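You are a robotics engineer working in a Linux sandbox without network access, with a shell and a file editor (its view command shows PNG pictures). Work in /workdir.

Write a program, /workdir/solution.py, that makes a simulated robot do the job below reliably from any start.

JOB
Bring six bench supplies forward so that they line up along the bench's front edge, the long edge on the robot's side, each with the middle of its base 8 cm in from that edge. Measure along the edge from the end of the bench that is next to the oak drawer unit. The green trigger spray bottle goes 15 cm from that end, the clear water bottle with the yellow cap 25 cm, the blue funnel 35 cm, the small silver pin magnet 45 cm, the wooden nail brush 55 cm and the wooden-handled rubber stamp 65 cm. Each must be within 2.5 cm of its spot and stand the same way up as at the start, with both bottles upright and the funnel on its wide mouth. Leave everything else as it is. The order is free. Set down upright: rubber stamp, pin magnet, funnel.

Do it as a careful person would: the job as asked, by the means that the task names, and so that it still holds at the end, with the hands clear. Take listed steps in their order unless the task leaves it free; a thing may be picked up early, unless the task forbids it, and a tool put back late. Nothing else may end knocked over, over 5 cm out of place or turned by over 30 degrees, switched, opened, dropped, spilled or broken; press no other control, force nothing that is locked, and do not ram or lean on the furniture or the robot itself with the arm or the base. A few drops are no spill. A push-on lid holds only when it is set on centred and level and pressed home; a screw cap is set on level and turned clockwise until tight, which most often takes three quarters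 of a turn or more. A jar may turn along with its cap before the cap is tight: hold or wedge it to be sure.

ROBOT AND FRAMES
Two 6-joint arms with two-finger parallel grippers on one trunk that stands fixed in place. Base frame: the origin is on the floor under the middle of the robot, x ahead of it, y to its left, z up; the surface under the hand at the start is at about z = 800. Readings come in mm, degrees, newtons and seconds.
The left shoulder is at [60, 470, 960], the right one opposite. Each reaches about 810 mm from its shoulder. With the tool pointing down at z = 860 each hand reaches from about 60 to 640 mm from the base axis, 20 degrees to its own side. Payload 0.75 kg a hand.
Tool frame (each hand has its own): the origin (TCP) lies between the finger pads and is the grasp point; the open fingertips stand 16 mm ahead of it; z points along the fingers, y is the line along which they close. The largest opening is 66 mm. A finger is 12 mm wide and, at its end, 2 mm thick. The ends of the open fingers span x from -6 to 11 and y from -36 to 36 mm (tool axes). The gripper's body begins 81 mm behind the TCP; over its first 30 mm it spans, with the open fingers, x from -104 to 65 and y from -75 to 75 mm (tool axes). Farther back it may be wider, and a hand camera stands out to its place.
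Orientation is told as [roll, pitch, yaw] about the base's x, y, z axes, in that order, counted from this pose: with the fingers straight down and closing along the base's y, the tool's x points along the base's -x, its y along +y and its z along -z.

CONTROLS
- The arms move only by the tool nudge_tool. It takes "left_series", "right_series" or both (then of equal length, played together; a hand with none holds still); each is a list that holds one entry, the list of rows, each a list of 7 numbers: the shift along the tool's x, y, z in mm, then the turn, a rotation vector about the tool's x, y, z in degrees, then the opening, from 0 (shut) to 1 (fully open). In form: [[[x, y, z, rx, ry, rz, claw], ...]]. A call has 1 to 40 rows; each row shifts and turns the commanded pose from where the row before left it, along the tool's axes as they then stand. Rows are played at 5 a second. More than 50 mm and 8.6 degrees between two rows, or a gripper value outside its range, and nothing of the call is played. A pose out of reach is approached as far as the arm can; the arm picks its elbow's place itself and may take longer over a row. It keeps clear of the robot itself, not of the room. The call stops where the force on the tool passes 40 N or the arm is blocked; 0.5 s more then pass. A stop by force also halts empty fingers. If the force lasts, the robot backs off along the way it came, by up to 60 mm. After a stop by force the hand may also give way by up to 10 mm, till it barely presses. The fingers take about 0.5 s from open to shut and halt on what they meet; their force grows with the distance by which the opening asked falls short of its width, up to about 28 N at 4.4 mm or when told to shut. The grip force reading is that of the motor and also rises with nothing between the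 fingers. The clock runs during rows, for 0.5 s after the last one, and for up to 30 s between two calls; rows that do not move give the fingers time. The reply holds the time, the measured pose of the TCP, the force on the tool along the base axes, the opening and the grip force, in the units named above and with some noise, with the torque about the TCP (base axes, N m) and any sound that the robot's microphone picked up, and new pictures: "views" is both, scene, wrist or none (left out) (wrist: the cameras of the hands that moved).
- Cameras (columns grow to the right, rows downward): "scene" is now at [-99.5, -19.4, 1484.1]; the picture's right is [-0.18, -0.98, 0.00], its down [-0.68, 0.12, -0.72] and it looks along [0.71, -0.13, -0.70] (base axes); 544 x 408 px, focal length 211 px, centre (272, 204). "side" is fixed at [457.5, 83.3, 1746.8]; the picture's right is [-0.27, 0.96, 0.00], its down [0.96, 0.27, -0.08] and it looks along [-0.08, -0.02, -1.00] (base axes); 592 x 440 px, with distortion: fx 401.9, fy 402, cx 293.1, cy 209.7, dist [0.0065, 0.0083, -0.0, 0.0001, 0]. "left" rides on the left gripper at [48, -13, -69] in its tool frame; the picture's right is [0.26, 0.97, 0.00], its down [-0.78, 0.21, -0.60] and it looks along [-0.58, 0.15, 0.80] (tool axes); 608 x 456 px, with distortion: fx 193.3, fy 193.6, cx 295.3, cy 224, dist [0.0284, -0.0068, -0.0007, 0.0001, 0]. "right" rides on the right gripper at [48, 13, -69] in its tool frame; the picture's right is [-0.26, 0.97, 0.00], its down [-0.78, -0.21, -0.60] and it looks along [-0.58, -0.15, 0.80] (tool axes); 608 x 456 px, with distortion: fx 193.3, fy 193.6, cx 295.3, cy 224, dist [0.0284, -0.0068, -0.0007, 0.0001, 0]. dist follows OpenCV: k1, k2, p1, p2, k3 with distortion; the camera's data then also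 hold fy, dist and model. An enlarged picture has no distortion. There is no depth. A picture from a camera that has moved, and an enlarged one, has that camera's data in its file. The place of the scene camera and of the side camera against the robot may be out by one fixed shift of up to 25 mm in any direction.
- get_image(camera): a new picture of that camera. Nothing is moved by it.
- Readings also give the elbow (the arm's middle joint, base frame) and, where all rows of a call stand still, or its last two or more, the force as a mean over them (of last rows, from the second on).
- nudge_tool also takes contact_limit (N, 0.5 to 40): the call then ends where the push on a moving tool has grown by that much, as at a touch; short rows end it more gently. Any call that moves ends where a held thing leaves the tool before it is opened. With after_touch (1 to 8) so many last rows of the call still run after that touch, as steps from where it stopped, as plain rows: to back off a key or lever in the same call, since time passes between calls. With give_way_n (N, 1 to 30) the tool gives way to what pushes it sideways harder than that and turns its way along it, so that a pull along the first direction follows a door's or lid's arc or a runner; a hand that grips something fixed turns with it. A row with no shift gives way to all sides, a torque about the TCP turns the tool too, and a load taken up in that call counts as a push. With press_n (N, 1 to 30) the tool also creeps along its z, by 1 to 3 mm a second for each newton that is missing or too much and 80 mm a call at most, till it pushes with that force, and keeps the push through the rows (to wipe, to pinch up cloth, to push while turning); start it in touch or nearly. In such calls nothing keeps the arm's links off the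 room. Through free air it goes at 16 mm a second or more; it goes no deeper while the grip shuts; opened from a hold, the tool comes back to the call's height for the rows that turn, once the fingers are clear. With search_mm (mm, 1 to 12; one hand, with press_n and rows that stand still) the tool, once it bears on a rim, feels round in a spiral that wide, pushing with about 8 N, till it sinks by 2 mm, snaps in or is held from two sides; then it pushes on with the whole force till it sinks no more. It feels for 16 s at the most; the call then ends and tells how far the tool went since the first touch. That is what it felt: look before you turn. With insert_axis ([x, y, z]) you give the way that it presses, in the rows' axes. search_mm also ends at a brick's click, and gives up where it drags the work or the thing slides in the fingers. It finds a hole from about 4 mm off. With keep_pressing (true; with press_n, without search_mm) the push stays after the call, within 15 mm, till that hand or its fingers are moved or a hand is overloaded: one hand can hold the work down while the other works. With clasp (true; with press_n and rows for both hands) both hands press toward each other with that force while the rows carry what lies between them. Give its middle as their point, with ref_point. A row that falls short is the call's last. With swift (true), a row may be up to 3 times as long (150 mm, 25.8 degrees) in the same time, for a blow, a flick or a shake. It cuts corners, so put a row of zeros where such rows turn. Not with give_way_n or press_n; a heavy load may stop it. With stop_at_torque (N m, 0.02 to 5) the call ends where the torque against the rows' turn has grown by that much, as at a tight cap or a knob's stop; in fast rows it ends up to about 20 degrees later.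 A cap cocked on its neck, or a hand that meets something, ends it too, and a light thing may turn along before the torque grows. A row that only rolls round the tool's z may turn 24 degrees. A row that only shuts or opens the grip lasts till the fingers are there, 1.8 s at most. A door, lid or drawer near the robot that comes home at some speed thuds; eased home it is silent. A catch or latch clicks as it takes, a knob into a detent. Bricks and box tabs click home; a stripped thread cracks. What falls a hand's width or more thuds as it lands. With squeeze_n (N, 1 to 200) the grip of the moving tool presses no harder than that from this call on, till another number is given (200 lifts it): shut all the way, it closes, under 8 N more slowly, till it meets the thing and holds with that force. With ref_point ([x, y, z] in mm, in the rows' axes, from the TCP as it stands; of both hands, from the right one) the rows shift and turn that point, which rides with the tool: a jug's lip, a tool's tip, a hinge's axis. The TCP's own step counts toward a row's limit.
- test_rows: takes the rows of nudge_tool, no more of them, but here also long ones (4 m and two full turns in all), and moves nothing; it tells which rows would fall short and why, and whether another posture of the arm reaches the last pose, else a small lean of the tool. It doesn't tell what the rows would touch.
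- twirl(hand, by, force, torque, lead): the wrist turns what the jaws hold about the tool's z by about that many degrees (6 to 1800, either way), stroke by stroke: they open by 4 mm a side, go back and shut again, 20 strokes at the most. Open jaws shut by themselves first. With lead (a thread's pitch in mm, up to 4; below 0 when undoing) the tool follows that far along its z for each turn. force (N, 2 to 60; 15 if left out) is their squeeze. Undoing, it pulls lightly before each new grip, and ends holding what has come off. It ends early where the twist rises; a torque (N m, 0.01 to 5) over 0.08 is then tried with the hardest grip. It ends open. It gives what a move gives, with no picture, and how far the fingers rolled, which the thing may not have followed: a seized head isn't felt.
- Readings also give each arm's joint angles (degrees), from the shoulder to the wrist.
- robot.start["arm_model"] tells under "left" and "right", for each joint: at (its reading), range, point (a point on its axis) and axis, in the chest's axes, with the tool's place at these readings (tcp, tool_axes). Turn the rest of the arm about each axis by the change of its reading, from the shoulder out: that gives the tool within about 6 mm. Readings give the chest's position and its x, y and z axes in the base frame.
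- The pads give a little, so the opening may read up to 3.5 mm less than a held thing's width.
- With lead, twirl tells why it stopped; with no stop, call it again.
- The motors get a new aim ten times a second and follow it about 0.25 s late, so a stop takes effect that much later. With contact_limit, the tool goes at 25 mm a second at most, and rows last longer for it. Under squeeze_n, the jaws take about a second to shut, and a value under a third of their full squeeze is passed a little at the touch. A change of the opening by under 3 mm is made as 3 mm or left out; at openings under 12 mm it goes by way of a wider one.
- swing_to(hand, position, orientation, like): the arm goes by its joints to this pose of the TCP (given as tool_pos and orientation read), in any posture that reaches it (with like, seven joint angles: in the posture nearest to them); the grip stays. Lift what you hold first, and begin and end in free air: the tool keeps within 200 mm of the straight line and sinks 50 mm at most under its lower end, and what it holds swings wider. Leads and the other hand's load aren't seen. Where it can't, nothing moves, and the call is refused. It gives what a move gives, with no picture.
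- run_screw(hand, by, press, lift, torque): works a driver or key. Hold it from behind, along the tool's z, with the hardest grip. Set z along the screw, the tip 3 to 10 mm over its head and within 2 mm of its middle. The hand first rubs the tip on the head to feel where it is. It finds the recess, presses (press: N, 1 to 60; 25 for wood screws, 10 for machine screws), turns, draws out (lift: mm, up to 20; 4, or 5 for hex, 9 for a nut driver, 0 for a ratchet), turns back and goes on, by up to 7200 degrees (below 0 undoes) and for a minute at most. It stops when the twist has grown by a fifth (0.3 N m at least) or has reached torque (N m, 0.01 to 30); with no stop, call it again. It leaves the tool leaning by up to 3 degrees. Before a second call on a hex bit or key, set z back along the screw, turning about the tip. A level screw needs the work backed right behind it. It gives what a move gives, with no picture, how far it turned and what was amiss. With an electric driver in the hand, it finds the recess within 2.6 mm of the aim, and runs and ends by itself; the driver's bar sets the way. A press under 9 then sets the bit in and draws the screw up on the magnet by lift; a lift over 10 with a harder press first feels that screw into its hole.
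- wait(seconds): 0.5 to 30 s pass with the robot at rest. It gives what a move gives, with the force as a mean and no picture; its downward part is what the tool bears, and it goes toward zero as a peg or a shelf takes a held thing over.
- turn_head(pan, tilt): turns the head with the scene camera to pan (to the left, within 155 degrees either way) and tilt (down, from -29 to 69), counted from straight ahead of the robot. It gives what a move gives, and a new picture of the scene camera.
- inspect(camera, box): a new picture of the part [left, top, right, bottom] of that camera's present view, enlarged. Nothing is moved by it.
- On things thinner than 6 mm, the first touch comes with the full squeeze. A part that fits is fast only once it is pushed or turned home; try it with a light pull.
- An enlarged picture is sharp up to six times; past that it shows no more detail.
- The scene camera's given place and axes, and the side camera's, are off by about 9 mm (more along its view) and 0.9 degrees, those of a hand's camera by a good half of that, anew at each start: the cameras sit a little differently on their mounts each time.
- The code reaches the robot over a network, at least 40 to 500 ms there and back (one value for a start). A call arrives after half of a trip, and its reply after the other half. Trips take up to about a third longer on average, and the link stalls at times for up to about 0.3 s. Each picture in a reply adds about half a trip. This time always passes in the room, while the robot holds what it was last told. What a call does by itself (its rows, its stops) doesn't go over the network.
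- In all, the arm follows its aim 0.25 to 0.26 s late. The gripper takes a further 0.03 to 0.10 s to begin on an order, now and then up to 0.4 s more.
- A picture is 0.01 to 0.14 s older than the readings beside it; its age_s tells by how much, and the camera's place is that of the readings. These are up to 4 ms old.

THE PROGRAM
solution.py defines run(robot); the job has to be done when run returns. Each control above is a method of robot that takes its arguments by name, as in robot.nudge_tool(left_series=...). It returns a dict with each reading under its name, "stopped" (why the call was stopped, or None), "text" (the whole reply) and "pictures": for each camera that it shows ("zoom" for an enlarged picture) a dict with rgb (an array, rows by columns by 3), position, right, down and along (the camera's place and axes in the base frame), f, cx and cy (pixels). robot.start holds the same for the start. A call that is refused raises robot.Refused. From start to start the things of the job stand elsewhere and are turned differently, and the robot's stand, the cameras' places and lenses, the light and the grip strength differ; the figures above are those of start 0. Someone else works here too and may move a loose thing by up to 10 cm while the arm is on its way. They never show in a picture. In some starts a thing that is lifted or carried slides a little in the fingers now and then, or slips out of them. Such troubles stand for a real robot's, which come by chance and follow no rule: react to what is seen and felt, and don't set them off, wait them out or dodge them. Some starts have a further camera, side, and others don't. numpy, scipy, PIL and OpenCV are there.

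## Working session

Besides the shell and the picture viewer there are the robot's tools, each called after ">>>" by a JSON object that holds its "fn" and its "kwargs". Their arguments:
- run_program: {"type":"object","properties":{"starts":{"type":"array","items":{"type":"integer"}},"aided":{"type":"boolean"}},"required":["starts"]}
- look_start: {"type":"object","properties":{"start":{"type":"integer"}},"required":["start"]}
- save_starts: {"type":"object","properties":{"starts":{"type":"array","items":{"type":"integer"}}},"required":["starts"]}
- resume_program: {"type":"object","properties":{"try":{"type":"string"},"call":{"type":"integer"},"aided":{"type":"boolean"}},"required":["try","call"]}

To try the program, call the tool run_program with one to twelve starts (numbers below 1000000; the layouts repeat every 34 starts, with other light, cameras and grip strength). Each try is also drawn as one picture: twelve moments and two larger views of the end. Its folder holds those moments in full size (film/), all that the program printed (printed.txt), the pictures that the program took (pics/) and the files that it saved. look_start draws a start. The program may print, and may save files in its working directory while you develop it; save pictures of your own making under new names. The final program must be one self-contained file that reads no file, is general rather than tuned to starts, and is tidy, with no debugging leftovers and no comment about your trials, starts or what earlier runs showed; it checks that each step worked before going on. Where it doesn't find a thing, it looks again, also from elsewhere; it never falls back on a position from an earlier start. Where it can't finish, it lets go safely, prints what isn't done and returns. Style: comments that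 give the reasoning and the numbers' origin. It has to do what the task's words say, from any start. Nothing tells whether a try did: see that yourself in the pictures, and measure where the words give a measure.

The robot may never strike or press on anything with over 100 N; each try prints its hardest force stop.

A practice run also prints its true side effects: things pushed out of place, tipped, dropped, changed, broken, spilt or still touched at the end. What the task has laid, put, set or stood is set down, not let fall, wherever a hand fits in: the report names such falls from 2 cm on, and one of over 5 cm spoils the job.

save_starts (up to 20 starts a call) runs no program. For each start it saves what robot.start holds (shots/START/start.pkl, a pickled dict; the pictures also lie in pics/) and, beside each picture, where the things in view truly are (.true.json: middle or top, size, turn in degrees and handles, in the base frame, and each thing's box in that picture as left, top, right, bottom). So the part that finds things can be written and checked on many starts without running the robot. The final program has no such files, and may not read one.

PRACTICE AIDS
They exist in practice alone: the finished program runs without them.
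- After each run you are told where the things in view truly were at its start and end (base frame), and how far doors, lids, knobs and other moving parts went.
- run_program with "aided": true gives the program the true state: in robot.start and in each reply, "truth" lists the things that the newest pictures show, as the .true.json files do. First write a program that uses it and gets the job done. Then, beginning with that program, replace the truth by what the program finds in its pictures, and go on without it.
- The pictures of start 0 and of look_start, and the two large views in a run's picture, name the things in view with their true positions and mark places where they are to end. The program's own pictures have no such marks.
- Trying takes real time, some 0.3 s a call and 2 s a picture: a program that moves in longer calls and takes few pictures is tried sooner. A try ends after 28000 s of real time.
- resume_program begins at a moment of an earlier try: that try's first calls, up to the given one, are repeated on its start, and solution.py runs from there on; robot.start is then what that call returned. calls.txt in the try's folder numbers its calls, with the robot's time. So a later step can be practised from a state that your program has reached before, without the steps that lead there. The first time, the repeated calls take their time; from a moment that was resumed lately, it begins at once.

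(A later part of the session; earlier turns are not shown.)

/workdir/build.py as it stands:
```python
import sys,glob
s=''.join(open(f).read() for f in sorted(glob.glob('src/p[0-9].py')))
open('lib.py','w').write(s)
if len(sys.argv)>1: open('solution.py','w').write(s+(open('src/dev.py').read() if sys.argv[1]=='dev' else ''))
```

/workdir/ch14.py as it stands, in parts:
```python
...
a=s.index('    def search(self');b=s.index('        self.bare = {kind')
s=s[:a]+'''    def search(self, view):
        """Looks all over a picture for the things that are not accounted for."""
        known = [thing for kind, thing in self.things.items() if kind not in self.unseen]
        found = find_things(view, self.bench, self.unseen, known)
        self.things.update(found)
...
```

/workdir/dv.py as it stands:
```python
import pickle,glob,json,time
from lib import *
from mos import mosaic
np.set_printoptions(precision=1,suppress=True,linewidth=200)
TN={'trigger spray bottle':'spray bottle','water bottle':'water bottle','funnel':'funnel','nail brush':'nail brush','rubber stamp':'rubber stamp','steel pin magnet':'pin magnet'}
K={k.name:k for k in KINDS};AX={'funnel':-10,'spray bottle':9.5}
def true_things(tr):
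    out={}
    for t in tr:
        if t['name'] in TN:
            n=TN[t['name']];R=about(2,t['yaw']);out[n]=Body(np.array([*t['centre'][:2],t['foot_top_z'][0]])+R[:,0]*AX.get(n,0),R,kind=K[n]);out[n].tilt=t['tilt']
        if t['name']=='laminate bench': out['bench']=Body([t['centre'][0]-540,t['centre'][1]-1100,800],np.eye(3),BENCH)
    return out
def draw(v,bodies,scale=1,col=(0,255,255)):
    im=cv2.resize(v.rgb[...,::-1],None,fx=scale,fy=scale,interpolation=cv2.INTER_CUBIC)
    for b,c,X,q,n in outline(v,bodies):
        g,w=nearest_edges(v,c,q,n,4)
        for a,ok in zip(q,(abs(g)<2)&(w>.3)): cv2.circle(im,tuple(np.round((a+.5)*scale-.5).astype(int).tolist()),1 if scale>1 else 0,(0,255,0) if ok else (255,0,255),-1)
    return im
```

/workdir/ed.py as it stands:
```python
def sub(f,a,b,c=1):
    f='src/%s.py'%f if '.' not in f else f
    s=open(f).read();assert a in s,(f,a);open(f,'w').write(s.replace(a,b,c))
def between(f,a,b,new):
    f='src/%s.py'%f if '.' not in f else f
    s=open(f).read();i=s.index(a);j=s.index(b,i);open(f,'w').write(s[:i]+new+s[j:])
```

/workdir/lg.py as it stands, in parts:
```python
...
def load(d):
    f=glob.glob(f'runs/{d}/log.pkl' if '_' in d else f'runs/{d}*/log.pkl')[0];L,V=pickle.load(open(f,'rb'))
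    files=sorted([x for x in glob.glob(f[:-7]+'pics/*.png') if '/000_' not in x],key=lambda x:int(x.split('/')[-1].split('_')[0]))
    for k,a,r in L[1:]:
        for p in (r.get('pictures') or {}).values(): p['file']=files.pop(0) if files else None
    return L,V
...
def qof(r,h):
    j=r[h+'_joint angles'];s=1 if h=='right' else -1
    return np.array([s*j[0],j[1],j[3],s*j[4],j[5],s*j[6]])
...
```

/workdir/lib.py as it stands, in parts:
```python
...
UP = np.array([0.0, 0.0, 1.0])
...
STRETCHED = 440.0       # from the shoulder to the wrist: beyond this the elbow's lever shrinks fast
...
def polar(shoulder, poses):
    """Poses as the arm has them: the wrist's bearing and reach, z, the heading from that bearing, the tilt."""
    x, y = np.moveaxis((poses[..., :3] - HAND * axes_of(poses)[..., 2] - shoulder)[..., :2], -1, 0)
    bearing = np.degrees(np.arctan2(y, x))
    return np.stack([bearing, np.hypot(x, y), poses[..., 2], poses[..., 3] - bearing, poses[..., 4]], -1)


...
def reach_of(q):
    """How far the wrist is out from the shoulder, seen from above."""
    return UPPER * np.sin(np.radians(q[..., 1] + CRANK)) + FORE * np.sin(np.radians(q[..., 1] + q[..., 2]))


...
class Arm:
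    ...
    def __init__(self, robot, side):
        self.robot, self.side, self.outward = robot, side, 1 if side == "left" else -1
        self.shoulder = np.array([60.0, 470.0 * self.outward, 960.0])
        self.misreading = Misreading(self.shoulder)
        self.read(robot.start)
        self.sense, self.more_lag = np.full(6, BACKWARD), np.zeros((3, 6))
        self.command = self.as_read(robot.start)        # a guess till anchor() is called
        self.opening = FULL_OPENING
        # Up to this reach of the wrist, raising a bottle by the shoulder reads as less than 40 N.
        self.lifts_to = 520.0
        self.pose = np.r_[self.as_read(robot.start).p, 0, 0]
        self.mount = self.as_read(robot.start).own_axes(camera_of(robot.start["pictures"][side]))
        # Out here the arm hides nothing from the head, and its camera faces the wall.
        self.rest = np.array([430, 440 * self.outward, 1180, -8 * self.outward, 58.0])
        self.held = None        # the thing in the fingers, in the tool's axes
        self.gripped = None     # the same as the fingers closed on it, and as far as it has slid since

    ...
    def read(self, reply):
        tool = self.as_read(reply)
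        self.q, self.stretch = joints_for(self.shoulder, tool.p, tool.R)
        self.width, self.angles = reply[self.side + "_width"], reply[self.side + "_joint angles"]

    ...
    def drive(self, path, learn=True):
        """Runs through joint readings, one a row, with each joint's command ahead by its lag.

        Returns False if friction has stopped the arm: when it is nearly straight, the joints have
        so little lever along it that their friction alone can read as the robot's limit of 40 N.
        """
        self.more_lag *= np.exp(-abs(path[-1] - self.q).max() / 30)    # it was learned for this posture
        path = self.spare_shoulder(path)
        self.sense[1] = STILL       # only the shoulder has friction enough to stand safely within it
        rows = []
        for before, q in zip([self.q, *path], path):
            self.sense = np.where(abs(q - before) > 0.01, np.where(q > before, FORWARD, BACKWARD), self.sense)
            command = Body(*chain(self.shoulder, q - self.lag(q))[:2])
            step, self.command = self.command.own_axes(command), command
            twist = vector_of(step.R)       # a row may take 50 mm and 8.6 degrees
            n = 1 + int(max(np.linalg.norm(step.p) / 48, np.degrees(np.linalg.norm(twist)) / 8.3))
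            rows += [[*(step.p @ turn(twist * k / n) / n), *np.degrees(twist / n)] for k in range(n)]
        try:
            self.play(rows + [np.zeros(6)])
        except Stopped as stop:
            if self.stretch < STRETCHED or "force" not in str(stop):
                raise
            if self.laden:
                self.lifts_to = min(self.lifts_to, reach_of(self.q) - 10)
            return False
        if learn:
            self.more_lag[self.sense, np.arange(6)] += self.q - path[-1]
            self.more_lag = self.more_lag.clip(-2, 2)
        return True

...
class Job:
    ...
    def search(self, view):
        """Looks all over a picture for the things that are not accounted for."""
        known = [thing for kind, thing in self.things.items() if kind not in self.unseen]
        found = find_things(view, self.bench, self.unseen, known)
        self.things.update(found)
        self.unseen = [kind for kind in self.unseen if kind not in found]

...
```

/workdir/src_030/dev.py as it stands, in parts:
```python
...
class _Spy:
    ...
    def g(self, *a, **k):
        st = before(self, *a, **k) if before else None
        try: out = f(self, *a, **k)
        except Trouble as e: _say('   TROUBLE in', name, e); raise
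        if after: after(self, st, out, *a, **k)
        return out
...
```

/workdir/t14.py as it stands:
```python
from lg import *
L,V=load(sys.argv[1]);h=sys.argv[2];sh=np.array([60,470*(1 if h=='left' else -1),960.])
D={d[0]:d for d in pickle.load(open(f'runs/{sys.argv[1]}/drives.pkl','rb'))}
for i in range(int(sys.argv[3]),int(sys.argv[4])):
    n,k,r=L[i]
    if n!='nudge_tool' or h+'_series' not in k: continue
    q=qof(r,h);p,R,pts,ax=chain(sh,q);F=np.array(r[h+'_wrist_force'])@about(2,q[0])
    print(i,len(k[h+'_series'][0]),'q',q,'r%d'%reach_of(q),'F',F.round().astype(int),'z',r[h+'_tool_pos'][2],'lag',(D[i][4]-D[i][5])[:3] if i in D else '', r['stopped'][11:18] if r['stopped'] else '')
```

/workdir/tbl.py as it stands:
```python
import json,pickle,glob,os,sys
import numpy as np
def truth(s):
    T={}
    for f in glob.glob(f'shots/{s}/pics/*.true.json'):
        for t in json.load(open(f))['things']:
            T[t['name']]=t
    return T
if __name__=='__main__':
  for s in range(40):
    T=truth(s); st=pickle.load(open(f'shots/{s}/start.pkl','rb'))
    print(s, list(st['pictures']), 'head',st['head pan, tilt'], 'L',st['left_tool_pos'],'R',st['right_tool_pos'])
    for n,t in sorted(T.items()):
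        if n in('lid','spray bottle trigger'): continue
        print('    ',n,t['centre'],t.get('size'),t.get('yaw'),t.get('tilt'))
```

```bash
cd /workdir && python3 t14.py 033_start8173 right 246 263; echo; python3 t14.py 033_start8173 right 283 302; echo; python3 t14.py 033_start8183 right 256 277; echo;  python3 t14.py 033_start8183 right 298 314
```

```text
246 8 q [  15.8   40.    71.4   91.7   53.2 -105.8] r518 F [-20   0   1] z 1002.5 lag [-0.2  0.5  0.4] 
247 1 q [  15.8   40.    71.4   91.7   53.1 -105.8] r518 F [-19  -2   1] z 1002.6 lag  
248 3 q [  15.9   40.1   71.3   92.    52.6 -106.2] r518 F [-2  1  3] z 1002.8 lag  
249 8 q [ 16.   39.5  69.5  87.   52.2 -99.6] r520 F [ 19  -1 -21] z 1007.6 lag [-0.2  5.9  1.3] 
250 3 q [ 16.   39.5  64.9  86.6  52.4 -96.8] r527 F [-17   0  -8] z 1039.5 lag [-0.2  1.9  1.2] 
251 1 q [ 16.   39.5  64.9  86.6  52.4 -96.8] r527 F [-15   0  -7] z 1039.8 lag  
254 21 q [ 13.9  39.5  69.6  83.1  63.8 -99.6] r520 F [-19  -1  -5] z 1006.7 lag  row 6 (
255 20 q [ 14.5  39.3  70.   84.1  61.6 -99.1] r519 F [-1  0 -3] z 1006.5 lag  row 4 (
256 20 q [ 14.   38.8  70.2  83.8  62.8 -98.7] r518 F [-21  -1  -5] z 1011.1 lag  row 5 (
257 5 q [  14.1   38.8   69.5   83.9   61.5 -101.7] r519 F [  8  -1 -11] z 1015.2 lag [-0.1  2.   0.7] 
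258 3 q [  14.1   38.7   68.8   83.9   62.1 -101. ] r520 F [ -4   1 -12] z 1020.2 lag [-0.1  1.9  0.6] 
259 3 q [  14.1   38.7   69.2   83.8   62.1 -100.8] r519 F [17  0 -8] z 1018.0 lag [-0.1  1.9 -0.3] 
260 3 q [  14.1   38.7   69.4   83.8   62.1 -100.8] r519 F [20  1 -7] z 1016.7 lag [-0.1  1.8 -0.4] 
261 8 q [  14.2   38.7   71.4   85.4   61.6 -104. ] r516 F [ 3 -1 -1] z 1007.8 lag [-0.   0.3 -0.5] 
262 3 q [  14.1   38.7   71.4   85.    61.6 -104. ] r516 F [-2  1  0] z 1006.8 lag  

283 3 q [ 21.   31.2  67.8  39.3  47.2 -55.9] r503 F [ 0  0 -9] z 1006.1 lag [-0.2  2.7  0.7] 
284 1 q [ 21.   31.1  67.7  39.3  47.2 -55.9] r502 F [ 1  0 -8] z 1006.7 lag  
285 3 q [ 21.   31.1  68.2  39.4  47.1 -55.9] r502 F [-2 -1  2] z 1004.2 lag [-0.1 -0.   0.6] 
286 3 q [ 21.1  31.5  67.9  39.3  47.2 -55.4] r503 F [-9 -1  0] z 1001.4 lag [-0.1  0.2  0.7] 
287 3 q [ 21.1  31.4  67.9  39.7  46.7 -55.5] r503 F [ 5  0 -7] z 1004.1 lag [-0.1  2.8  0.7] 
288 3 q [ 21.1  31.3  67.8  39.8  46.7 -55.9] r503 F [ 6  0 -2] z 1005.5 lag  
289 8 q [ 21.1  30.8  63.2  36.5  51.2 -51.5] r504 F [  2   1 -15] z 1032.4 lag [-0.   3.9  1.6] 
290 3 q [ 21.1  30.6  62.3  35.9  51.4 -50.6] r503 F [  4   0 -14] z 1040.8 lag [-0.   4.1  1.1] 
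291 1 q [ 21.1  30.5  62.2  35.9  51.4 -50.8] r503 F [16  1 -8] z 1041.5 lag  
294 36 q [ 56.4 -15.1 123.9 -48.8  38.7  69.4] r263 F [17 -2 -6] z 1040.0 lag [0.  2.2 0.3] 
295 3 q [ 56.4 -15.4 124.1 -49.   38.4  69. ] r262 F [12  0 -7] z 1041.9 lag [0.  2.4 0.4] 
296 3 q [ 56.4 -15.6 123.5 -49.2  38.1  69. ] r262 F [  1   1 -13] z 1047.3 lag [0.1 2.4 0.9] 
297 1 q [ 56.4 -15.6 123.5 -49.2  38.1  69. ] r262 F [  3   2 -15] z 1047.8 lag  
298 3 q [ 56.2 -14.2 123.3 -50.1  37.9  70.3] r268 F [-14   2  -8] z 1041.1 lag [0.1 0.7 1. ] 
299 3 q [ 56.2 -14.8 123.3 -50.7  37.9  70.9] r265 F [ 10  -1 -10] z 1045.7 lag [0.1 2.4 1.1] 
300 8 q [ 56.2 -13.2 127.  -55.6  34.6  76.8] r264 F [0 1 2] z 1019.9 lag [0.1 0.2 0.5] 
301 8 q [ 56.  -12.3 127.8 -58.5  32.9  79.5] r265 F [1 2 8] z 1013.2 lag [-0.  -0.1 -0.1] 

256 3 q [ 24.7  34.3  75.2  82.8  41.5 -96.3] r501 F [-21   1   0] z 1008.3 lag [0.2 0.3 0.9] 
257 3 q [ 24.6  34.3  75.   82.7  41.7 -96. ] r501 F [-14   1  -3] z 1009.4 lag [0.3 1.  0.9] 
258 1 q [ 24.6  34.3  75.   82.7  41.7 -96. ] r501 F [-13   2  -2] z 1009.7 lag  
259 3 q [ 24.6  34.3  74.7  82.6  42.  -96.3] r502 F [ 5 -1 -7] z 1012.4 lag [-0.2  2.9  0.6] 
260 3 q [ 24.7  34.2  74.7  82.5  42.  -96.3] r502 F [11 -1 -1] z 1013.4 lag  
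261 8 q [ 24.7  33.8  71.9  76.8  42.6 -89. ] r505 F [ 10   1 -19] z 1025.8 lag [-0.2  5.3  1.2] 
262 3 q [ 24.8  33.7  71.8  76.5  42.7 -88.6] r505 F [ 29   0 -20] z 1027.1 lag [-0.1  6.7  1.2] 
263 3 q [ 24.8  33.7  71.7  76.3  42.7 -88.9] r505 F [-1  1 -1] z 1027.2 lag  row 3 (
264 1 q [ 24.8  33.7  71.8  76.3  42.7 -88.9] r505 F [-2  1  0] z 1026.8 lag  
267 25 q [ 24.8  32.8  74.3  77.1  43.  -90.8] r499 F [-22  -1  -1] z 1019.9 lag  row 4 (
268 25 q [ 24.5  32.1  75.6  77.9  43.4 -91.3] r496 F [-22   0  -3] z 1019.9 lag  row 4 (
269 26 q [ 24.5  31.6  75.5  76.9  43.8 -89.7] r495 F [-22  -1  -6] z 1024.3 lag  row 6 (
270 5 q [ 24.5  31.7  75.2  77.2  42.9 -91.6] r495 F [ 4 -1 -7] z 1025.1 lag [-0.3  2.2 -0.9] 
271 3 q [ 24.6  31.7  73.3  76.   42.7 -90. ] r498 F [-7 -2 -8] z 1036.3 lag [-0.2  1.9 -0.5] 
272 3 q [ 24.8  31.7  73.5  76.2  42.4 -89.9] r498 F [11  1 -5] z 1035.8 lag [-0.1  1.8 -1.3] 
273 3 q [ 24.7  31.7  75.   76.3  42.8 -90.2] r496 F [15  1 -3] z 1024.6 lag [ 0.2  1.8 -1.3] 
274 9 q [ 24.6  31.7  77.   80.5  42.3 -94.8] r492 F [15 -1  5] z 1019.0 lag [ 0.1  0.3 -1.6] 
275 2 q [ 24.6  31.7  77.   80.3  42.3 -94.4] r492 F [-1  1 -8] z 1019.2 lag [ 0.2  1.7 -1.1] 
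276 3 q [ 24.6  31.6  77.   81.2  42.3 -94.5] r492 F [ 9  0 -4] z 1021.7 lag  

298 8 q [ 32.8  27.6  74.2  26.2  31.  -31.9] r485 F [-13   0   0] z 1011.2 lag [-0.4  0.6  0.3] 
299 1 q [ 32.8  27.6  74.2  26.3  30.8 -32. ] r485 F [-12   0   2] z 1011.6 lag  
300 3 q [ 32.8  27.7  74.1  26.1  30.8 -31.8] r486 F [-19   0  -1] z 1012.0 lag  
301 8 q [ 33.1  27.7  68.2  21.2  37.1 -26.3] r490 F [-15   0 -12] z 1039.2 lag [-0.   1.8  1.5] 
302 3 q [ 32.9  27.7  67.2  22.2  37.6 -26.3] r491 F [-15   2 -10] z 1046.9 lag [0.2 1.8 1.3] 
303 1 q [ 32.9  27.7  67.1  22.2  37.6 -26.3] r491 F [-15   1  -9] z 1047.3 lag  
306 35 q [ 68.7 -16.7 125.5 -51.5  54.9  85.7] r255 F [17 -1 -5] z 1034.6 lag [-0.3  2.1  0.1] 
307 3 q [ 69.  -17.2 125.6 -51.5  54.9  85.7] r253 F [16 -2 -6] z 1037.0 lag [-0.2  2.2  0. ] 
308 3 q [ 69.  -17.2 125.7 -52.8  54.9  85.9] r253 F [3 1 1] z 1039.1 lag [-0.2  0.7  0.2] 
309 1 q [ 69.  -17.2 125.7 -52.8  54.9  86. ] r253 F [2 0 1] z 1038.9 lag  
310 3 q [ 68.9 -17.3 124.2 -50.2  55.9  84.2] r255 F [  2   0 -17] z 1043.0 lag [0.1 2.2 0.9] 
311 8 q [ 69.3 -15.3 128.3 -53.7  52.5  90.5] r254 F [-1  1  3] z 1013.5 lag [0.2 0.2 0.3] 
312 7 q [ 69.2 -14.4 129.2 -55.3  51.4  92.3] r255 F [ 1  5 10] z 1006.8 lag [ 0.3 -0.1 -0.4] 
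313 6 q [ 69.1 -14.3 129.5 -56.6  50.9  93.2] r255 F [ 0  3 13] z 1006.6 lag [ 0.2 -0.2 -0.5] 
```

```bash
cd /workdir && cat > t43.py <<'E'
from lg import *
import re,os
rows=[]
for f in sorted(glob.glob('runs/0[23][0-9]_*/log.pkl')):
    d=f.split('/')[1]
    if int(d[:3])<22 or not os.path.exists(f'runs/{d}/dev.txt'): continue
    L,V=pickle.load(open(f,'rb'));T=open(f'runs/{d}/dev.txt').read()
    for m in re.finditer(r'MOVE@(\d+) t\d+ (spray|water) bottle (left|right) \[(.*?)\] -> \[(.*?)\](.*?)(?=MOVE@|END)',T,re.S):
        if 'gripped' not in m[6] or 'held d' not in m[6]: continue
        h=m[3];g=np.array(m[4].split(),float);e=np.array(m[5].split(),float);sh=np.array([60,470*(1 if h=='left' else -1),960.])
        r0,r1=(polar(sh,x)[1] for x in (g,e));n=int(re.search(r'look@(\d+)[^\n]*held d',m[6])[1]);q=qof(L[n][2],h)
        if r0>465: rows.append((r0,'%s %s %s plan %d -> %d lifted %d q1 %.0f tilt %d stops %d %s'%(d[:3]+d[9:],m[2],h[0],r0,r1,reach_of(q),q[1],g[4],m[6].count('passed its limit'),'GAVE UP' if 'again and again' in m[6] else '')))
for r in sorted(rows): print(r[1])
E
python3 t43.py; cat t39.py; cat t6.py
```

```text
0263093 spray r plan 466 -> 167 lifted 491 q1 28 tilt 40 stops 0 
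0222042 water l plan 467 -> 491 lifted 492 q1 28 tilt 50 stops 0 
0232044 spray r plan 467 -> 266 lifted 490 q1 27 tilt 30 stops 0 
0232060 spray r plan 467 -> 374 lifted 462 q1 21 tilt 30 stops 0 
0222063 water r plan 468 -> 354 lifted 457 q1 20 tilt 30 stops 0 
0263090 spray r plan 472 -> 329 lifted 463 q1 21 tilt 30 stops 0 
0263093 water r plan 474 -> 334 lifted 500 q1 30 tilt 40 stops 0 
0232044 spray r plan 474 -> 231 lifted 497 q1 29 tilt 40 stops 0 
0274095 spray r plan 476 -> 374 lifted 483 q1 26 tilt 30 stops 0 
0232060 spray r plan 476 -> 360 lifted 471 q1 23 tilt 30 stops 0 
0338168 spray r plan 477 -> 372 lifted 497 q1 29 tilt 30 stops 0 
0337171 spray r plan 478 -> 325 lifted 507 q1 34 tilt 70 stops 3 
0222042 water l plan 482 -> 491 lifted 508 q1 32 tilt 50 stops 0 
0337171 spray r plan 482 -> 325 lifted 513 q1 34 tilt 70 stops 3 
0222042 spray r plan 482 -> 242 lifted 463 q1 21 tilt 30 stops 0 
0232060 spray r plan 484 -> 360 lifted 478 q1 24 tilt 30 stops 0 
0274108 spray r plan 485 -> 220 lifted 499 q1 30 tilt 50 stops 0 
0274108 water r plan 485 -> 287 lifted 505 q1 31 tilt 50 stops 0 
0222060 spray r plan 486 -> 360 lifted 481 q1 25 tilt 30 stops 0 
0222063 water r plan 487 -> 323 lifted 479 q1 25 tilt 40 stops 0 
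0222060 spray r plan 490 -> 314 lifted 484 q1 26 tilt 40 stops 0 
0232060 spray r plan 490 -> 314 lifted 484 q1 26 tilt 40 stops 0 
0263092 water r plan 491 -> 287 lifted 506 q1 32 tilt 30 stops 0 
0274093 water r plan 492 -> 359 lifted 503 q1 31 tilt 30 stops 0 
0337171 water l plan 492 -> 471 lifted 506 q1 31 tilt 50 stops 0 
0253073 water r plan 492 -> 357 lifted 503 q1 31 tilt 30 stops 0 
0253082 spray r plan 492 -> 278 lifted 476 q1 24 tilt 30 stops 0 
0337171 spray r plan 493 -> 301 lifted 517 q1 35 tilt 60 stops 4 
0263075 water l plan 493 -> 491 lifted 531 q1 38 tilt 60 stops 0 
0253066 spray r plan 495 -> 348 lifted 485 q1 26 tilt 40 stops 0 
0253086 water r plan 495 -> 386 lifted 488 q1 27 tilt 40 stops 0 
0232051 spray r plan 496 -> 280 lifted 484 q1 26 tilt 40 stops 0 
0263089 water r plan 497 -> 296 lifted 483 q1 26 tilt 40 stops 0 
0338168 water l plan 497 -> 451 lifted 504 q1 31 tilt 40 stops 0 
0232051 spray r plan 498 -> 293 lifted 489 q1 27 tilt 40 stops 0 
0338183 spray r plan 498 -> 253 lifted 491 q1 28 tilt 50 stops 0 
0232044 spray r plan 498 -> 227 lifted 524 q1 36 tilt 50 stops 0 
0263089 spray r plan 499 -> 337 lifted 475 q1 29 tilt 80 stops 0 
0274111 water l plan 499 -> 469 lifted 504 q1 31 tilt 50 stops 0 
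0232051 spray r plan 499 -> 280 lifted 485 q1 26 tilt 40 stops 0 
0222063 spray r plan 499 -> 241 lifted 489 q1 28 tilt 50 stops 0 
0274111 spray r plan 500 -> 307 lifted 500 q1 30 tilt 50 stops 0 
0222063 water l plan 500 -> 503 lifted 504 q1 31 tilt 50 stops 0 
0232044 water r plan 500 -> 301 lifted 517 q1 34 tilt 40 stops 0 
0253085 spray r plan 500 -> 237 lifted 499 q1 30 tilt 50 stops 0 
0253082 water r plan 503 -> 401 lifted 492 q1 28 tilt 50 stops 0 
0232051 spray r plan 503 -> 275 lifted 493 q1 28 tilt 50 stops 0 
0263088 water r plan 503 -> 305 lifted 504 q1 31 tilt 50 stops 0 
0263088 spray r plan 503 -> 240 lifted 506 q1 31 tilt 50 stops 0 
0337171 spray r plan 503 -> 509 lifted 524 q1 36 tilt 50 stops 0 
0232058 spray r plan 504 -> 427 lifted 482 q1 26 tilt 20 stops 0 
0253085 water r plan 504 -> 302 lifted 506 q1 31 tilt 50 stops 0 
0222058 spray r plan 505 -> 385 lifted 477 q1 24 tilt 30 stops 0 
0222042 water r plan 505 -> 403 lifted 479 q1 25 tilt 40 stops 0 
0232058 spray r plan 505 -> 427 lifted 484 q1 26 tilt 20 stops 0 
0232058 spray r plan 506 -> 384 lifted 477 q1 24 tilt 30 stops 0 
0232051 spray r plan 506 -> 293 lifted 499 q1 29 tilt 40 stops 0 
0232060 water l plan 506 -> 462 lifted 497 q1 29 tilt 50 stops 0 
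0263087 water r plan 507 -> 387 lifted 519 q1 35 tilt 40 stops 0 
0253065 water r plan 507 -> 329 lifted 521 q1 35 tilt 50 stops 0 
0253065 spray r plan 508 -> 327 lifted 512 q1 34 tilt 70 stops 0 
0263090 water r plan 508 -> 485 lifted 507 q1 32 tilt 60 stops 0 
0263075 water l plan 509 -> 513 lifted 542 q1 41 tilt 60 stops 3 
0222063 spray r plan 509 -> 322 lifted 500 q1 32 tilt 70 stops 0 
0274093 spray r plan 511 -> 393 lifted 518 q1 37 tilt 80 stops 0 
0263092 spray r plan 511 -> 196 lifted 525 q1 36 tilt 50 stops 0 
0263075 water r plan 512 -> 448 lifted 544 q1 42 tilt 60 stops 3 
0263075 water r plan 512 -> 481 lifted 544 q1 42 tilt 70 stops 3 
0253073 spray r plan 513 -> 394 lifted 518 q1 38 tilt 80 stops 0 
0337171 spray r plan 514 -> 401 lifted 545 q1 44 tilt 80 stops 3 
0263091 spray r plan 514 -> 311 lifted 502 q1 30 tilt 50 stops 0 
0338183 spray r plan 515 -> 298 lifted 505 q1 34 tilt 70 stops 4 
0338183 water r plan 515 -> 317 lifted 509 q1 32 tilt 40 stops 0 
0274101 spray r plan 515 -> 338 lifted 488 q1 27 tilt 50 stops 0 
0338173 water r plan 516 -> 380 lifted 503 q1 31 tilt 30 stops 0 
0222060 water l plan 516 -> 518 lifted 509 q1 32 tilt 50 stops 0 
0338173 spray r plan 518 -> 271 lifted 503 q1 30 tilt 50 stops 0 
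0274108 spray r plan 519 -> 532 lifted 539 q1 41 tilt 70 stops 0 
0263091 water l plan 519 -> 525 lifted 503 q1 30 tilt 50 stops 0 
0263088 spray r plan 534 -> 535 lifted 542 q1 42 tilt 70 stops 0 
0338173 spray r plan 535 -> 417 lifted 527 q1 40 tilt 80 stops 3 
0232058 water l plan 536 -> 550 lifted 537 q1 40 tilt 70 stops 0 
0263077 water l plan 537 -> 554 lifted 561 q1 48 tilt 80 stops 0 
0222058 water l plan 537 -> 550 lifted 535 q1 40 tilt 70 stops 0 
0232051 water l plan 539 -> 540 lifted 530 q1 39 tilt 70 stops 0 
0232058 water l plan 540 -> 550 lifted 537 q1 40 tilt 70 stops 0 
0274111 spray r plan 542 -> 545 lifted 549 q1 44 tilt 70 stops 0 
0253066 water l plan 544 -> 545 lifted 540 q1 40 tilt 60 stops 0 
0232058 water l plan 545 -> 551 lifted 545 q1 42 tilt 70 stops 0 
0274097 water l plan 547 -> 567 lifted 564 q1 48 tilt 70 stops 0 
0232058 water l plan 547 -> 551 lifted 546 q1 43 tilt 70 stops 0 
0274086 water l plan 549 -> 566 lifted 545 q1 44 tilt 80 stops 0 
0274129 water l plan 549 -> 551 lifted 559 q1 47 tilt 60 stops 0 
0263091 spray r plan 549 -> 562 lifted 547 q1 44 tilt 80 stops 0 
0253084 water l plan 550 -> 558 lifted 535 q1 39 tilt 60 stops 0 
0232058 water l plan 551 -> 551 lifted 551 q1 44 tilt 70 stops 0 
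0274095 water l plan 554 -> 555 lifted 559 q1 47 tilt 60 stops 0 
0274101 water l plan 559 -> 561 lifted 542 q1 41 tilt 60 stops 0 
from t6 import *
def sim2(s,seed):
    T=true_things(tbl.truth(s).values());st=pickle.load(open(f'shots/{s}/start.pkl','rb'))
    if len(T)<7: return
    arms=[Arm(FR(st),h) for h in('left','right')];b=T.pop('bench');th=list(T.values());rg=np.random.default_rng(seed)
    vic=T[rg.choice(sys.argv[3].split(','))];done=False;out=[];bad=False
    for k in range(12):
        un=[t for t in th if np.linalg.norm(t.p-spot_of(b,t.kind))>5]
        if not un: break
        m=Planner(arms,b,th,un,np.zeros((1,3)),{k:[] for k in KINDS}).next_move()
        if m is None: out.append('STUCK '+str([(t.kind.name,t.p[:2].round().tolist(),int(min(np.linalg.norm((t.p-a.shoulder)[:2]) for a in arms))) for t in un]));bad=True;break
        t=m.thing
        if t is vic and not done:
            done=True;p=t.p.copy()
            for _ in range(200):
                a=rg.uniform(0,6.3);t.p=p+rg.uniform(50,100)*np.array([np.cos(a),np.sin(a),0])
                if gap_between(t.points,cloud([o for o in th if o is not t]))>12 and 30<b.own_axes(t).p[0]<480: break
            out.append('J:%s %s>%s'%(t.kind.name[:3],p[:2].round(),t.p[:2].round()));continue
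        t.R=about(2,t.yaw+askew(t,m.grip[3])+m.way_over[-1,3]-m.grip[3]);t.p=m.place.copy()
        hi=m.way_over[0,2]-m.grip[2]>50
        if hi or m.cost>13: bad=True;out.append('%s%s c%.0f'%(t.kind.name[:5],' HIGH' if hi else '',m.cost))
    print(s,'BAD' if bad else 'ok','|'.join(out),flush=True)
for seed in range(int(sys.argv[1]),int(sys.argv[2])): sim2(seed%34,seed)
from dv import *
import tbl,sys,os
class FR:
    def __init__(s,st): s.start=st
def sim(s,jit=0,seed=0):
    T=true_things(tbl.truth(s).values());st=pickle.load(open(f'shots/{s}/start.pkl','rb'))
    if len(T)<7: return print(s,'incomplete',list(T))
    arms=[Arm(FR(st),h) for h in('left','right')];b=T.pop('bench');th=list(T.values());out=[];t0=time.time()
    off=np.array([float(os.environ.get('OFF',0)),0,0])
    for a in arms: a.misreading.state[12:15]=off
    for t in th+[b]: t.p=t.p+off
    if jit:
        rg=np.random.default_rng(seed+s);t=th[rg.integers(6)];p=t.p.copy()
        while 1:
            a=rg.uniform(0,6.3);t.p=p+jit*np.array([np.cos(a),np.sin(a),0])
            if gap_between(t.points,cloud([o for o in th if o is not t]))>15 and t.p[0]<720: break
        out.append('J:'+t.kind.name[:3])
    for k in range(12):
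        un=[t for t in th if np.linalg.norm(t.p-spot_of(b,t.kind))>5]
        if not un: break
        m=Planner(arms,b,th,un,np.zeros((1,3)),{k:[] for k in KINDS}).next_move()
        if m is None: out.append('STUCK '+str([(t.kind.name,t.p[:2].tolist()) for t in un]));break
        t=m.thing;t.R=about(2,t.yaw+askew(t,m.grip[3])+m.way_over[-1,3]-m.grip[3]);t.p=m.place.copy()
        out.append('%s%s%s t%d %d>%d%s c%.1f'%(t.kind.name.split()[-1][:3] if 'bottle' not in t.kind.name else t.kind.name[:3],'' if np.linalg.norm(t.p-spot_of(b,t.kind))<5 else '*',m.arm.side[0].upper(),m.grip[4],m.grip[3],m.way_over[-1,3],(' HIGH' if m.way_over[0,2]-m.grip[2]>50 else '')+(' w%d>%d'%tuple(m.arm.reaches(m.way_over[[0,-1]])) if t.kind.heavy else ''),m.cost)) if t.kind.heavy or m.cost>6 or os.environ.get('ALL') else 0
    print(s,'%.0fs'%(time.time()-t0),'|'.join(out),flush=True)
if __name__=='__main__':
    for s in range(int(sys.argv[1]),int(sys.argv[2])): sim(s,int(sys.argv[3]) if len(sys.argv)>3 else 0)
```

```bash
cd /workdir && python3 - <<'E'
from ed import *
import glob
f=[x for x in glob.glob('src/p?.py') if 'self.lifts_to = 520.0' in open(x).read()][0]
sub(f,'self.lifts_to = 520.0','self.lifts_to = 505.0')
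sub(f,'''            if self.laden:
                self.lifts_to = min(self.lifts_to, reach_of(self.q) - 10)
''','''            if self.laden:      # this arm has more friction than usual: every stop shortens its lift
                self.lifts_to = max(min(self.lifts_to, reach_of(self.q)) - 10, STRETCHED)
''')
s=open('t6.py').read()
if 'LT' not in s:
    s=s.replace("    for a in arms: a.misreading.state[12:15]=off\n","    for a in arms: a.misreading.state[12:15]=off;a.lifts_to=float(os.environ.get('LT',a.lifts_to))\n");open('t6.py','w').write(s)
E
python3 build.py; export OMP_NUM_THREADS=1 OPENBLAS_NUM_THREADS=1
( LT=520 python3 t6.py 0 34 > o520.txt 2>&1; LT=470 python3 t6.py 0 34 > o470.txt 2>&1 ) & ( LT=505 python3 t6.py 0 34 > o505.txt 2>&1; LT=440 python3 t6.py 0 34 > o440.txt 2>&1 ); wait
for l in 520 505 470 440; do echo $l lines $(wc -l < o$l.txt) aside $(grep -o '\*' o$l.txt | wc -l) high $(grep -o HIGH o$l.txt | wc -l) stuck $(grep -c STUCK o$l.txt); done; diff <(cut -d' ' -f1,3- o520.txt | sed 's/ c[0-9.]*//g') <(cut -d' ' -f1,3- o505.txt | sed 's/ c[0-9.]*//g') | grep '^[<>]' | cut -c1-200
```

```text
Still running in the background as job /tmp/bash_jobs.1000/ceeb10227e8c (pid 10914).
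```

```bash
cat /tmp/bash_jobs.1000/ceeb10227e8c/stdout /tmp/bash_jobs.1000/ceeb10227e8c/stderr; cd /workdir; echo; grep -E 'HIGH|STUCK|\*' o470.txt | cut -c1-220; echo;  grep -E 'HIGH|STUCK|\*' o440.txt | cut -c1-220
```

```text
520 lines 34 aside 1 high 0 stuck 0
505 lines 34 aside 5 high 0 stuck 0
470 lines 34 aside 10 high 0 stuck 0
440 lines 34 aside 15 high 0 stuck 0
< 1 sprR t40 90>90 w493>302|watR t40 40>-40 w510>443
< 2 sprR t30 90>90 w469>266|watL t50 -70>-80 w503>518
> 1 sprR t30 80>40 w486>261|watR t50 30>-20 w488>397
> 2 sprR t30 90>90 w469>266|watL t60 -80>-90 w503>509
< 4 watR t50 20>20 w497>302|sprR t40 70>50 w502>237
< 5 watL t60 -30>-20 w519>529|sprR t70 70>100 w513>332
< 6 sprR t40 90>90 w503>387|watL t80 -70>-120 w552>562|bruL t40 -70>10
< 7 sprR t30 90>90 w395>266|watR t30 30>-50 w504>431
< 8 sprR t30 90>130 w491>386|watL t40 -70>-90 w502>461
< 9 sprR t50 80>20 w510>327|watL t60 -60>-110 w532>537
> 4 watR t50 30>20 w488>302|sprR t50 70>10 w489>234
> 5 watL t60 -30>-20 w519>529|spr*R t60 70>90 w522>522|sprR t50 70>20 w482>257
> 6 sprR t40 80>29 w484>339|watL t80 -10>0 w538>542|bruL t40 -70>10
> 7 sprR t30 90>90 w395>266|watR t40 20>-40 w485>423
> 8 sprR t30 90>130 w491>386|watL t40 -50>-80 w487>452
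> 9 sprR t50 70>20 w494>327|watL t60 -60>-110 w532>537
< 12 sprR t40 80>30 w496>307|watL t40 -60>-60 w490>469
< 13 watR t30 40>40 w501>370|sprR t80 70>120 w519>399
> 12 sprR t50 80>20 w479>300|watL t40 -50>-50 w485>472
> 13 watR t40 30>30 w477>351|spr*R t60 70>90 w532>533|sprR t50 70>20 w497>257
< 16 sprR t40 80>29 w495>268|watR t60 30>-10 w505>414
> 16 sprR t50 80>19 w486>257|wat*R t50 50>100 w520>521|watR t30 0>-20 w488>446|bruL t30 -90>0
< 20 sprR t40 90>90 w499>344|watL t50 -50>-90 w501>469
< 21 sprR t60 80>90 w503>368|watL t60 -30>-110 w535>537
< 22 sprR t30 90>90 w474>311|watR t40 40>-40 w510>443
> 20 sprR t40 80>30 w481>307|watL t50 -20>-10 w512>515
> 21 sprR t50 70>20 w492>327|watL t80 -10>0 w540>542
> 22 sprR t30 90>90 w474>311|watR t50 30>-40 w488>449
< 25 sprR t40 70>20 w503>240|watR t50 20>-10 w497>370
< 26 sprR t30 90>90 w377>266|watR t30 30>-50 w504>431
< 27 sprR t30 90>90 w403>311|watR t50 20>-40 w506>449
< 28 watR t50 20>20 w497>302|sprR t80 70>110 w520>358
< 29 watR t30 30>30 w504>307|sprR t50 70>20 w498>188
> 25 sprR t50 70>10 w488>234|watR t50 30>-10 w488>370
> 26 sprR t30 90>90 w377>266|watR t40 20>-40 w485>423
> 27 sprR t30 90>90 w403>311|watR t50 30>-40 w501>449
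> 28 watR t50 30>20 w488>302|spr*R t70 70>90 w525>537|sprR t50 70>10 w492>234
> 29 watR t40 30>30 w477>283|sprR t50 70>20 w498>188
< 31 watL t50 -30>-30 w502>473|spr*R t70 70>100 w535>539|sprR t40 80>30 w498>307
< 32 watR t30 40>40 w501>300|sprR t60 70>10 w503>197
< 33 sprR t40 80>39 w487>193|watR t40 10>-20 w498>380
> 31 watL t50 -20>-10 w512>515|spr*R t70 70>100 w535>539|sprR t50 80>20 w488>300
> 32 watR t40 30>30 w477>283|sprR t70 70>90 w494>241
> 33 sprR t40 80>39 w487>193|watR t40 20>-20 w485>380

5 16s watL t60 -30>-20 w519>529 c2.7|spr*R t70 70>110 w513>516 c3.2|sprR t60 90>90 w456>304 c3.4
13 10s watR t50 60>80 w455>340 c1.3|spr*R t70 70>100 w524>537 c4.1|sprR t70 80>110 w472>365 c9.4
16 41s sprR t50 70>20 w462>257 c3.3|wat*R t60 20>30 w517>528 c2.1|wat*L t40 -60>-90 w469>476 c0.5|watL t50 -80>-80 w443>497 c5.4|bruL t30 -90>0 c8.8
23 19s watL t50 -30>-30 w507>507 c1.6|spr*R t60 70>110 w513>513 c2.4|sprR t60 90>90 w455>256 c3.6
27 15s sprR t30 90>90 w403>311 c0.5|wat*R t50 20>-20 w506>510 c1.0|watR t40 20>-40 w457>443 c5.3
28 25s watR t70 20>-10 w466>365 c6.8|spr*R t70 70>90 w525>535 c3.9|sprR t70 70>90 w470>291 c8.9
29 17s watR t50 30>30 w453>263 c1.5|spr*R t50 70>100 w498>502 c1.7|sprR t50 80>20 w452>188 c2.8
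31 16s watL t50 -20>-10 w512>515 c1.9|spr*R t70 70>100 w535>539 c4.4|sprR t70 80>140 w475>475 c6.1
32 13s watR t50 30>30 w453>263 c1.7|spr*R t60 70>90 w503>503 c2.0|sprR t50 70>19 w463>188 c3.8

4 14s watR t60 20>-50 w479>483 c6.6|spr*R t50 70>100 w489>494 c1.8|sprR t60 80>80 w436>263 c5.4
5 20s watL t60 -30>-20 w519>529 c2.7|spr*R t70 70>110 w513>516 c3.2|spr*R t50 100>100 w488>496 c1.1|sprR t70 80>110 w433>365 c5.8
13 15s watR t50 20>-30 w465>470 c1.5|spr*R t70 70>100 w524>537 c4.1|spr*R t50 80>100 w484>488 c1.5|sprR t60 80>90 w428>304 c3.7
23 23s watL t50 -30>-30 w507>507 c1.6|spr*R t70 80>110 w528>535 c3.4|spr*R t50 90>100 w481>487 c1.5|sprR t50 80>20 w436>233 c4.6
25 15s watR t60 20>-50 w479>483 c6.9|spr*R t50 70>100 w488>499 c1.8|sprR t70 80>100 w435>324 c6.7
27 14s sprR t30 90>90 w403>311 c0.5|wat*R t50 40>100 w502>507 c1.4|watR t30 10>-50 w448>453 c4.3
28 29s watR t60 20>-50 w479>483 c6.6|spr*R t70 70>100 w525>535 c4.0|spr*R t50 80>100 w481>483 c1.5|sprR t60 80>80 w423>263 c3.5
29 17s watL t70 -80>-110 w533>540 c4.1|spr*R t50 70>100 w498>502 c1.7|sprR t70 80>90 w435>241 c7.1
31 15s watL t50 -20>-10 w512>515 c1.9|spr*R t70 70>100 w535>539 c4.4|sprR t70 80>140 w475>475 c6.1
32 18s watL t70 -30>-30 w516>534 c3.9|spr*R t60 70>110 w503>508 c2.3|spr*R t50 100>100 w482>492 c0.9|sprR t60 80>80 w432>214 c4.5
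```

```bash
cd /workdir && python3 build.py final && diff solution_030.py solution.py; awk 'length>120' solution.py | wc -l; python3 -c "import solution; print('imports')"; md5sum solution.py
```

```text
244c244,245
<         return ramp((b - a) / pale, 0.15, 0.35) * ramp(a, -0.2, -0.05) * ramp(a, 0.5, 0.35) * ramp(green, 3.6, 4.0)
---
>         hue = ramp((b - a) / pale, 0.15, 0.35) * ramp(a, -0.2, -0.05) * ramp(a, 0.5, 0.35) * ramp(green, 3.6, 4.0)
>         return np.maximum(hue, 0.5 * ramp(green, 5.36, 5.46) * ramp(a, 0.2, 0.1))       # glare may be yellow or not
788c789
<         self.lifts_to = 520.0
---
>         self.lifts_to = 505.0
904,905c905,906
<             if self.laden:
<                 self.lifts_to = min(self.lifts_to, reach_of(self.q) - 10)
---
>             if self.laden:      # this arm has more friction than usual: every stop shortens its lift
>                 self.lifts_to = max(min(self.lifts_to, reach_of(self.q)) - 10, STRETCHED)
0
imports
d07292bcf04aaf59f1e78a6be3bb5822  solution.py
```

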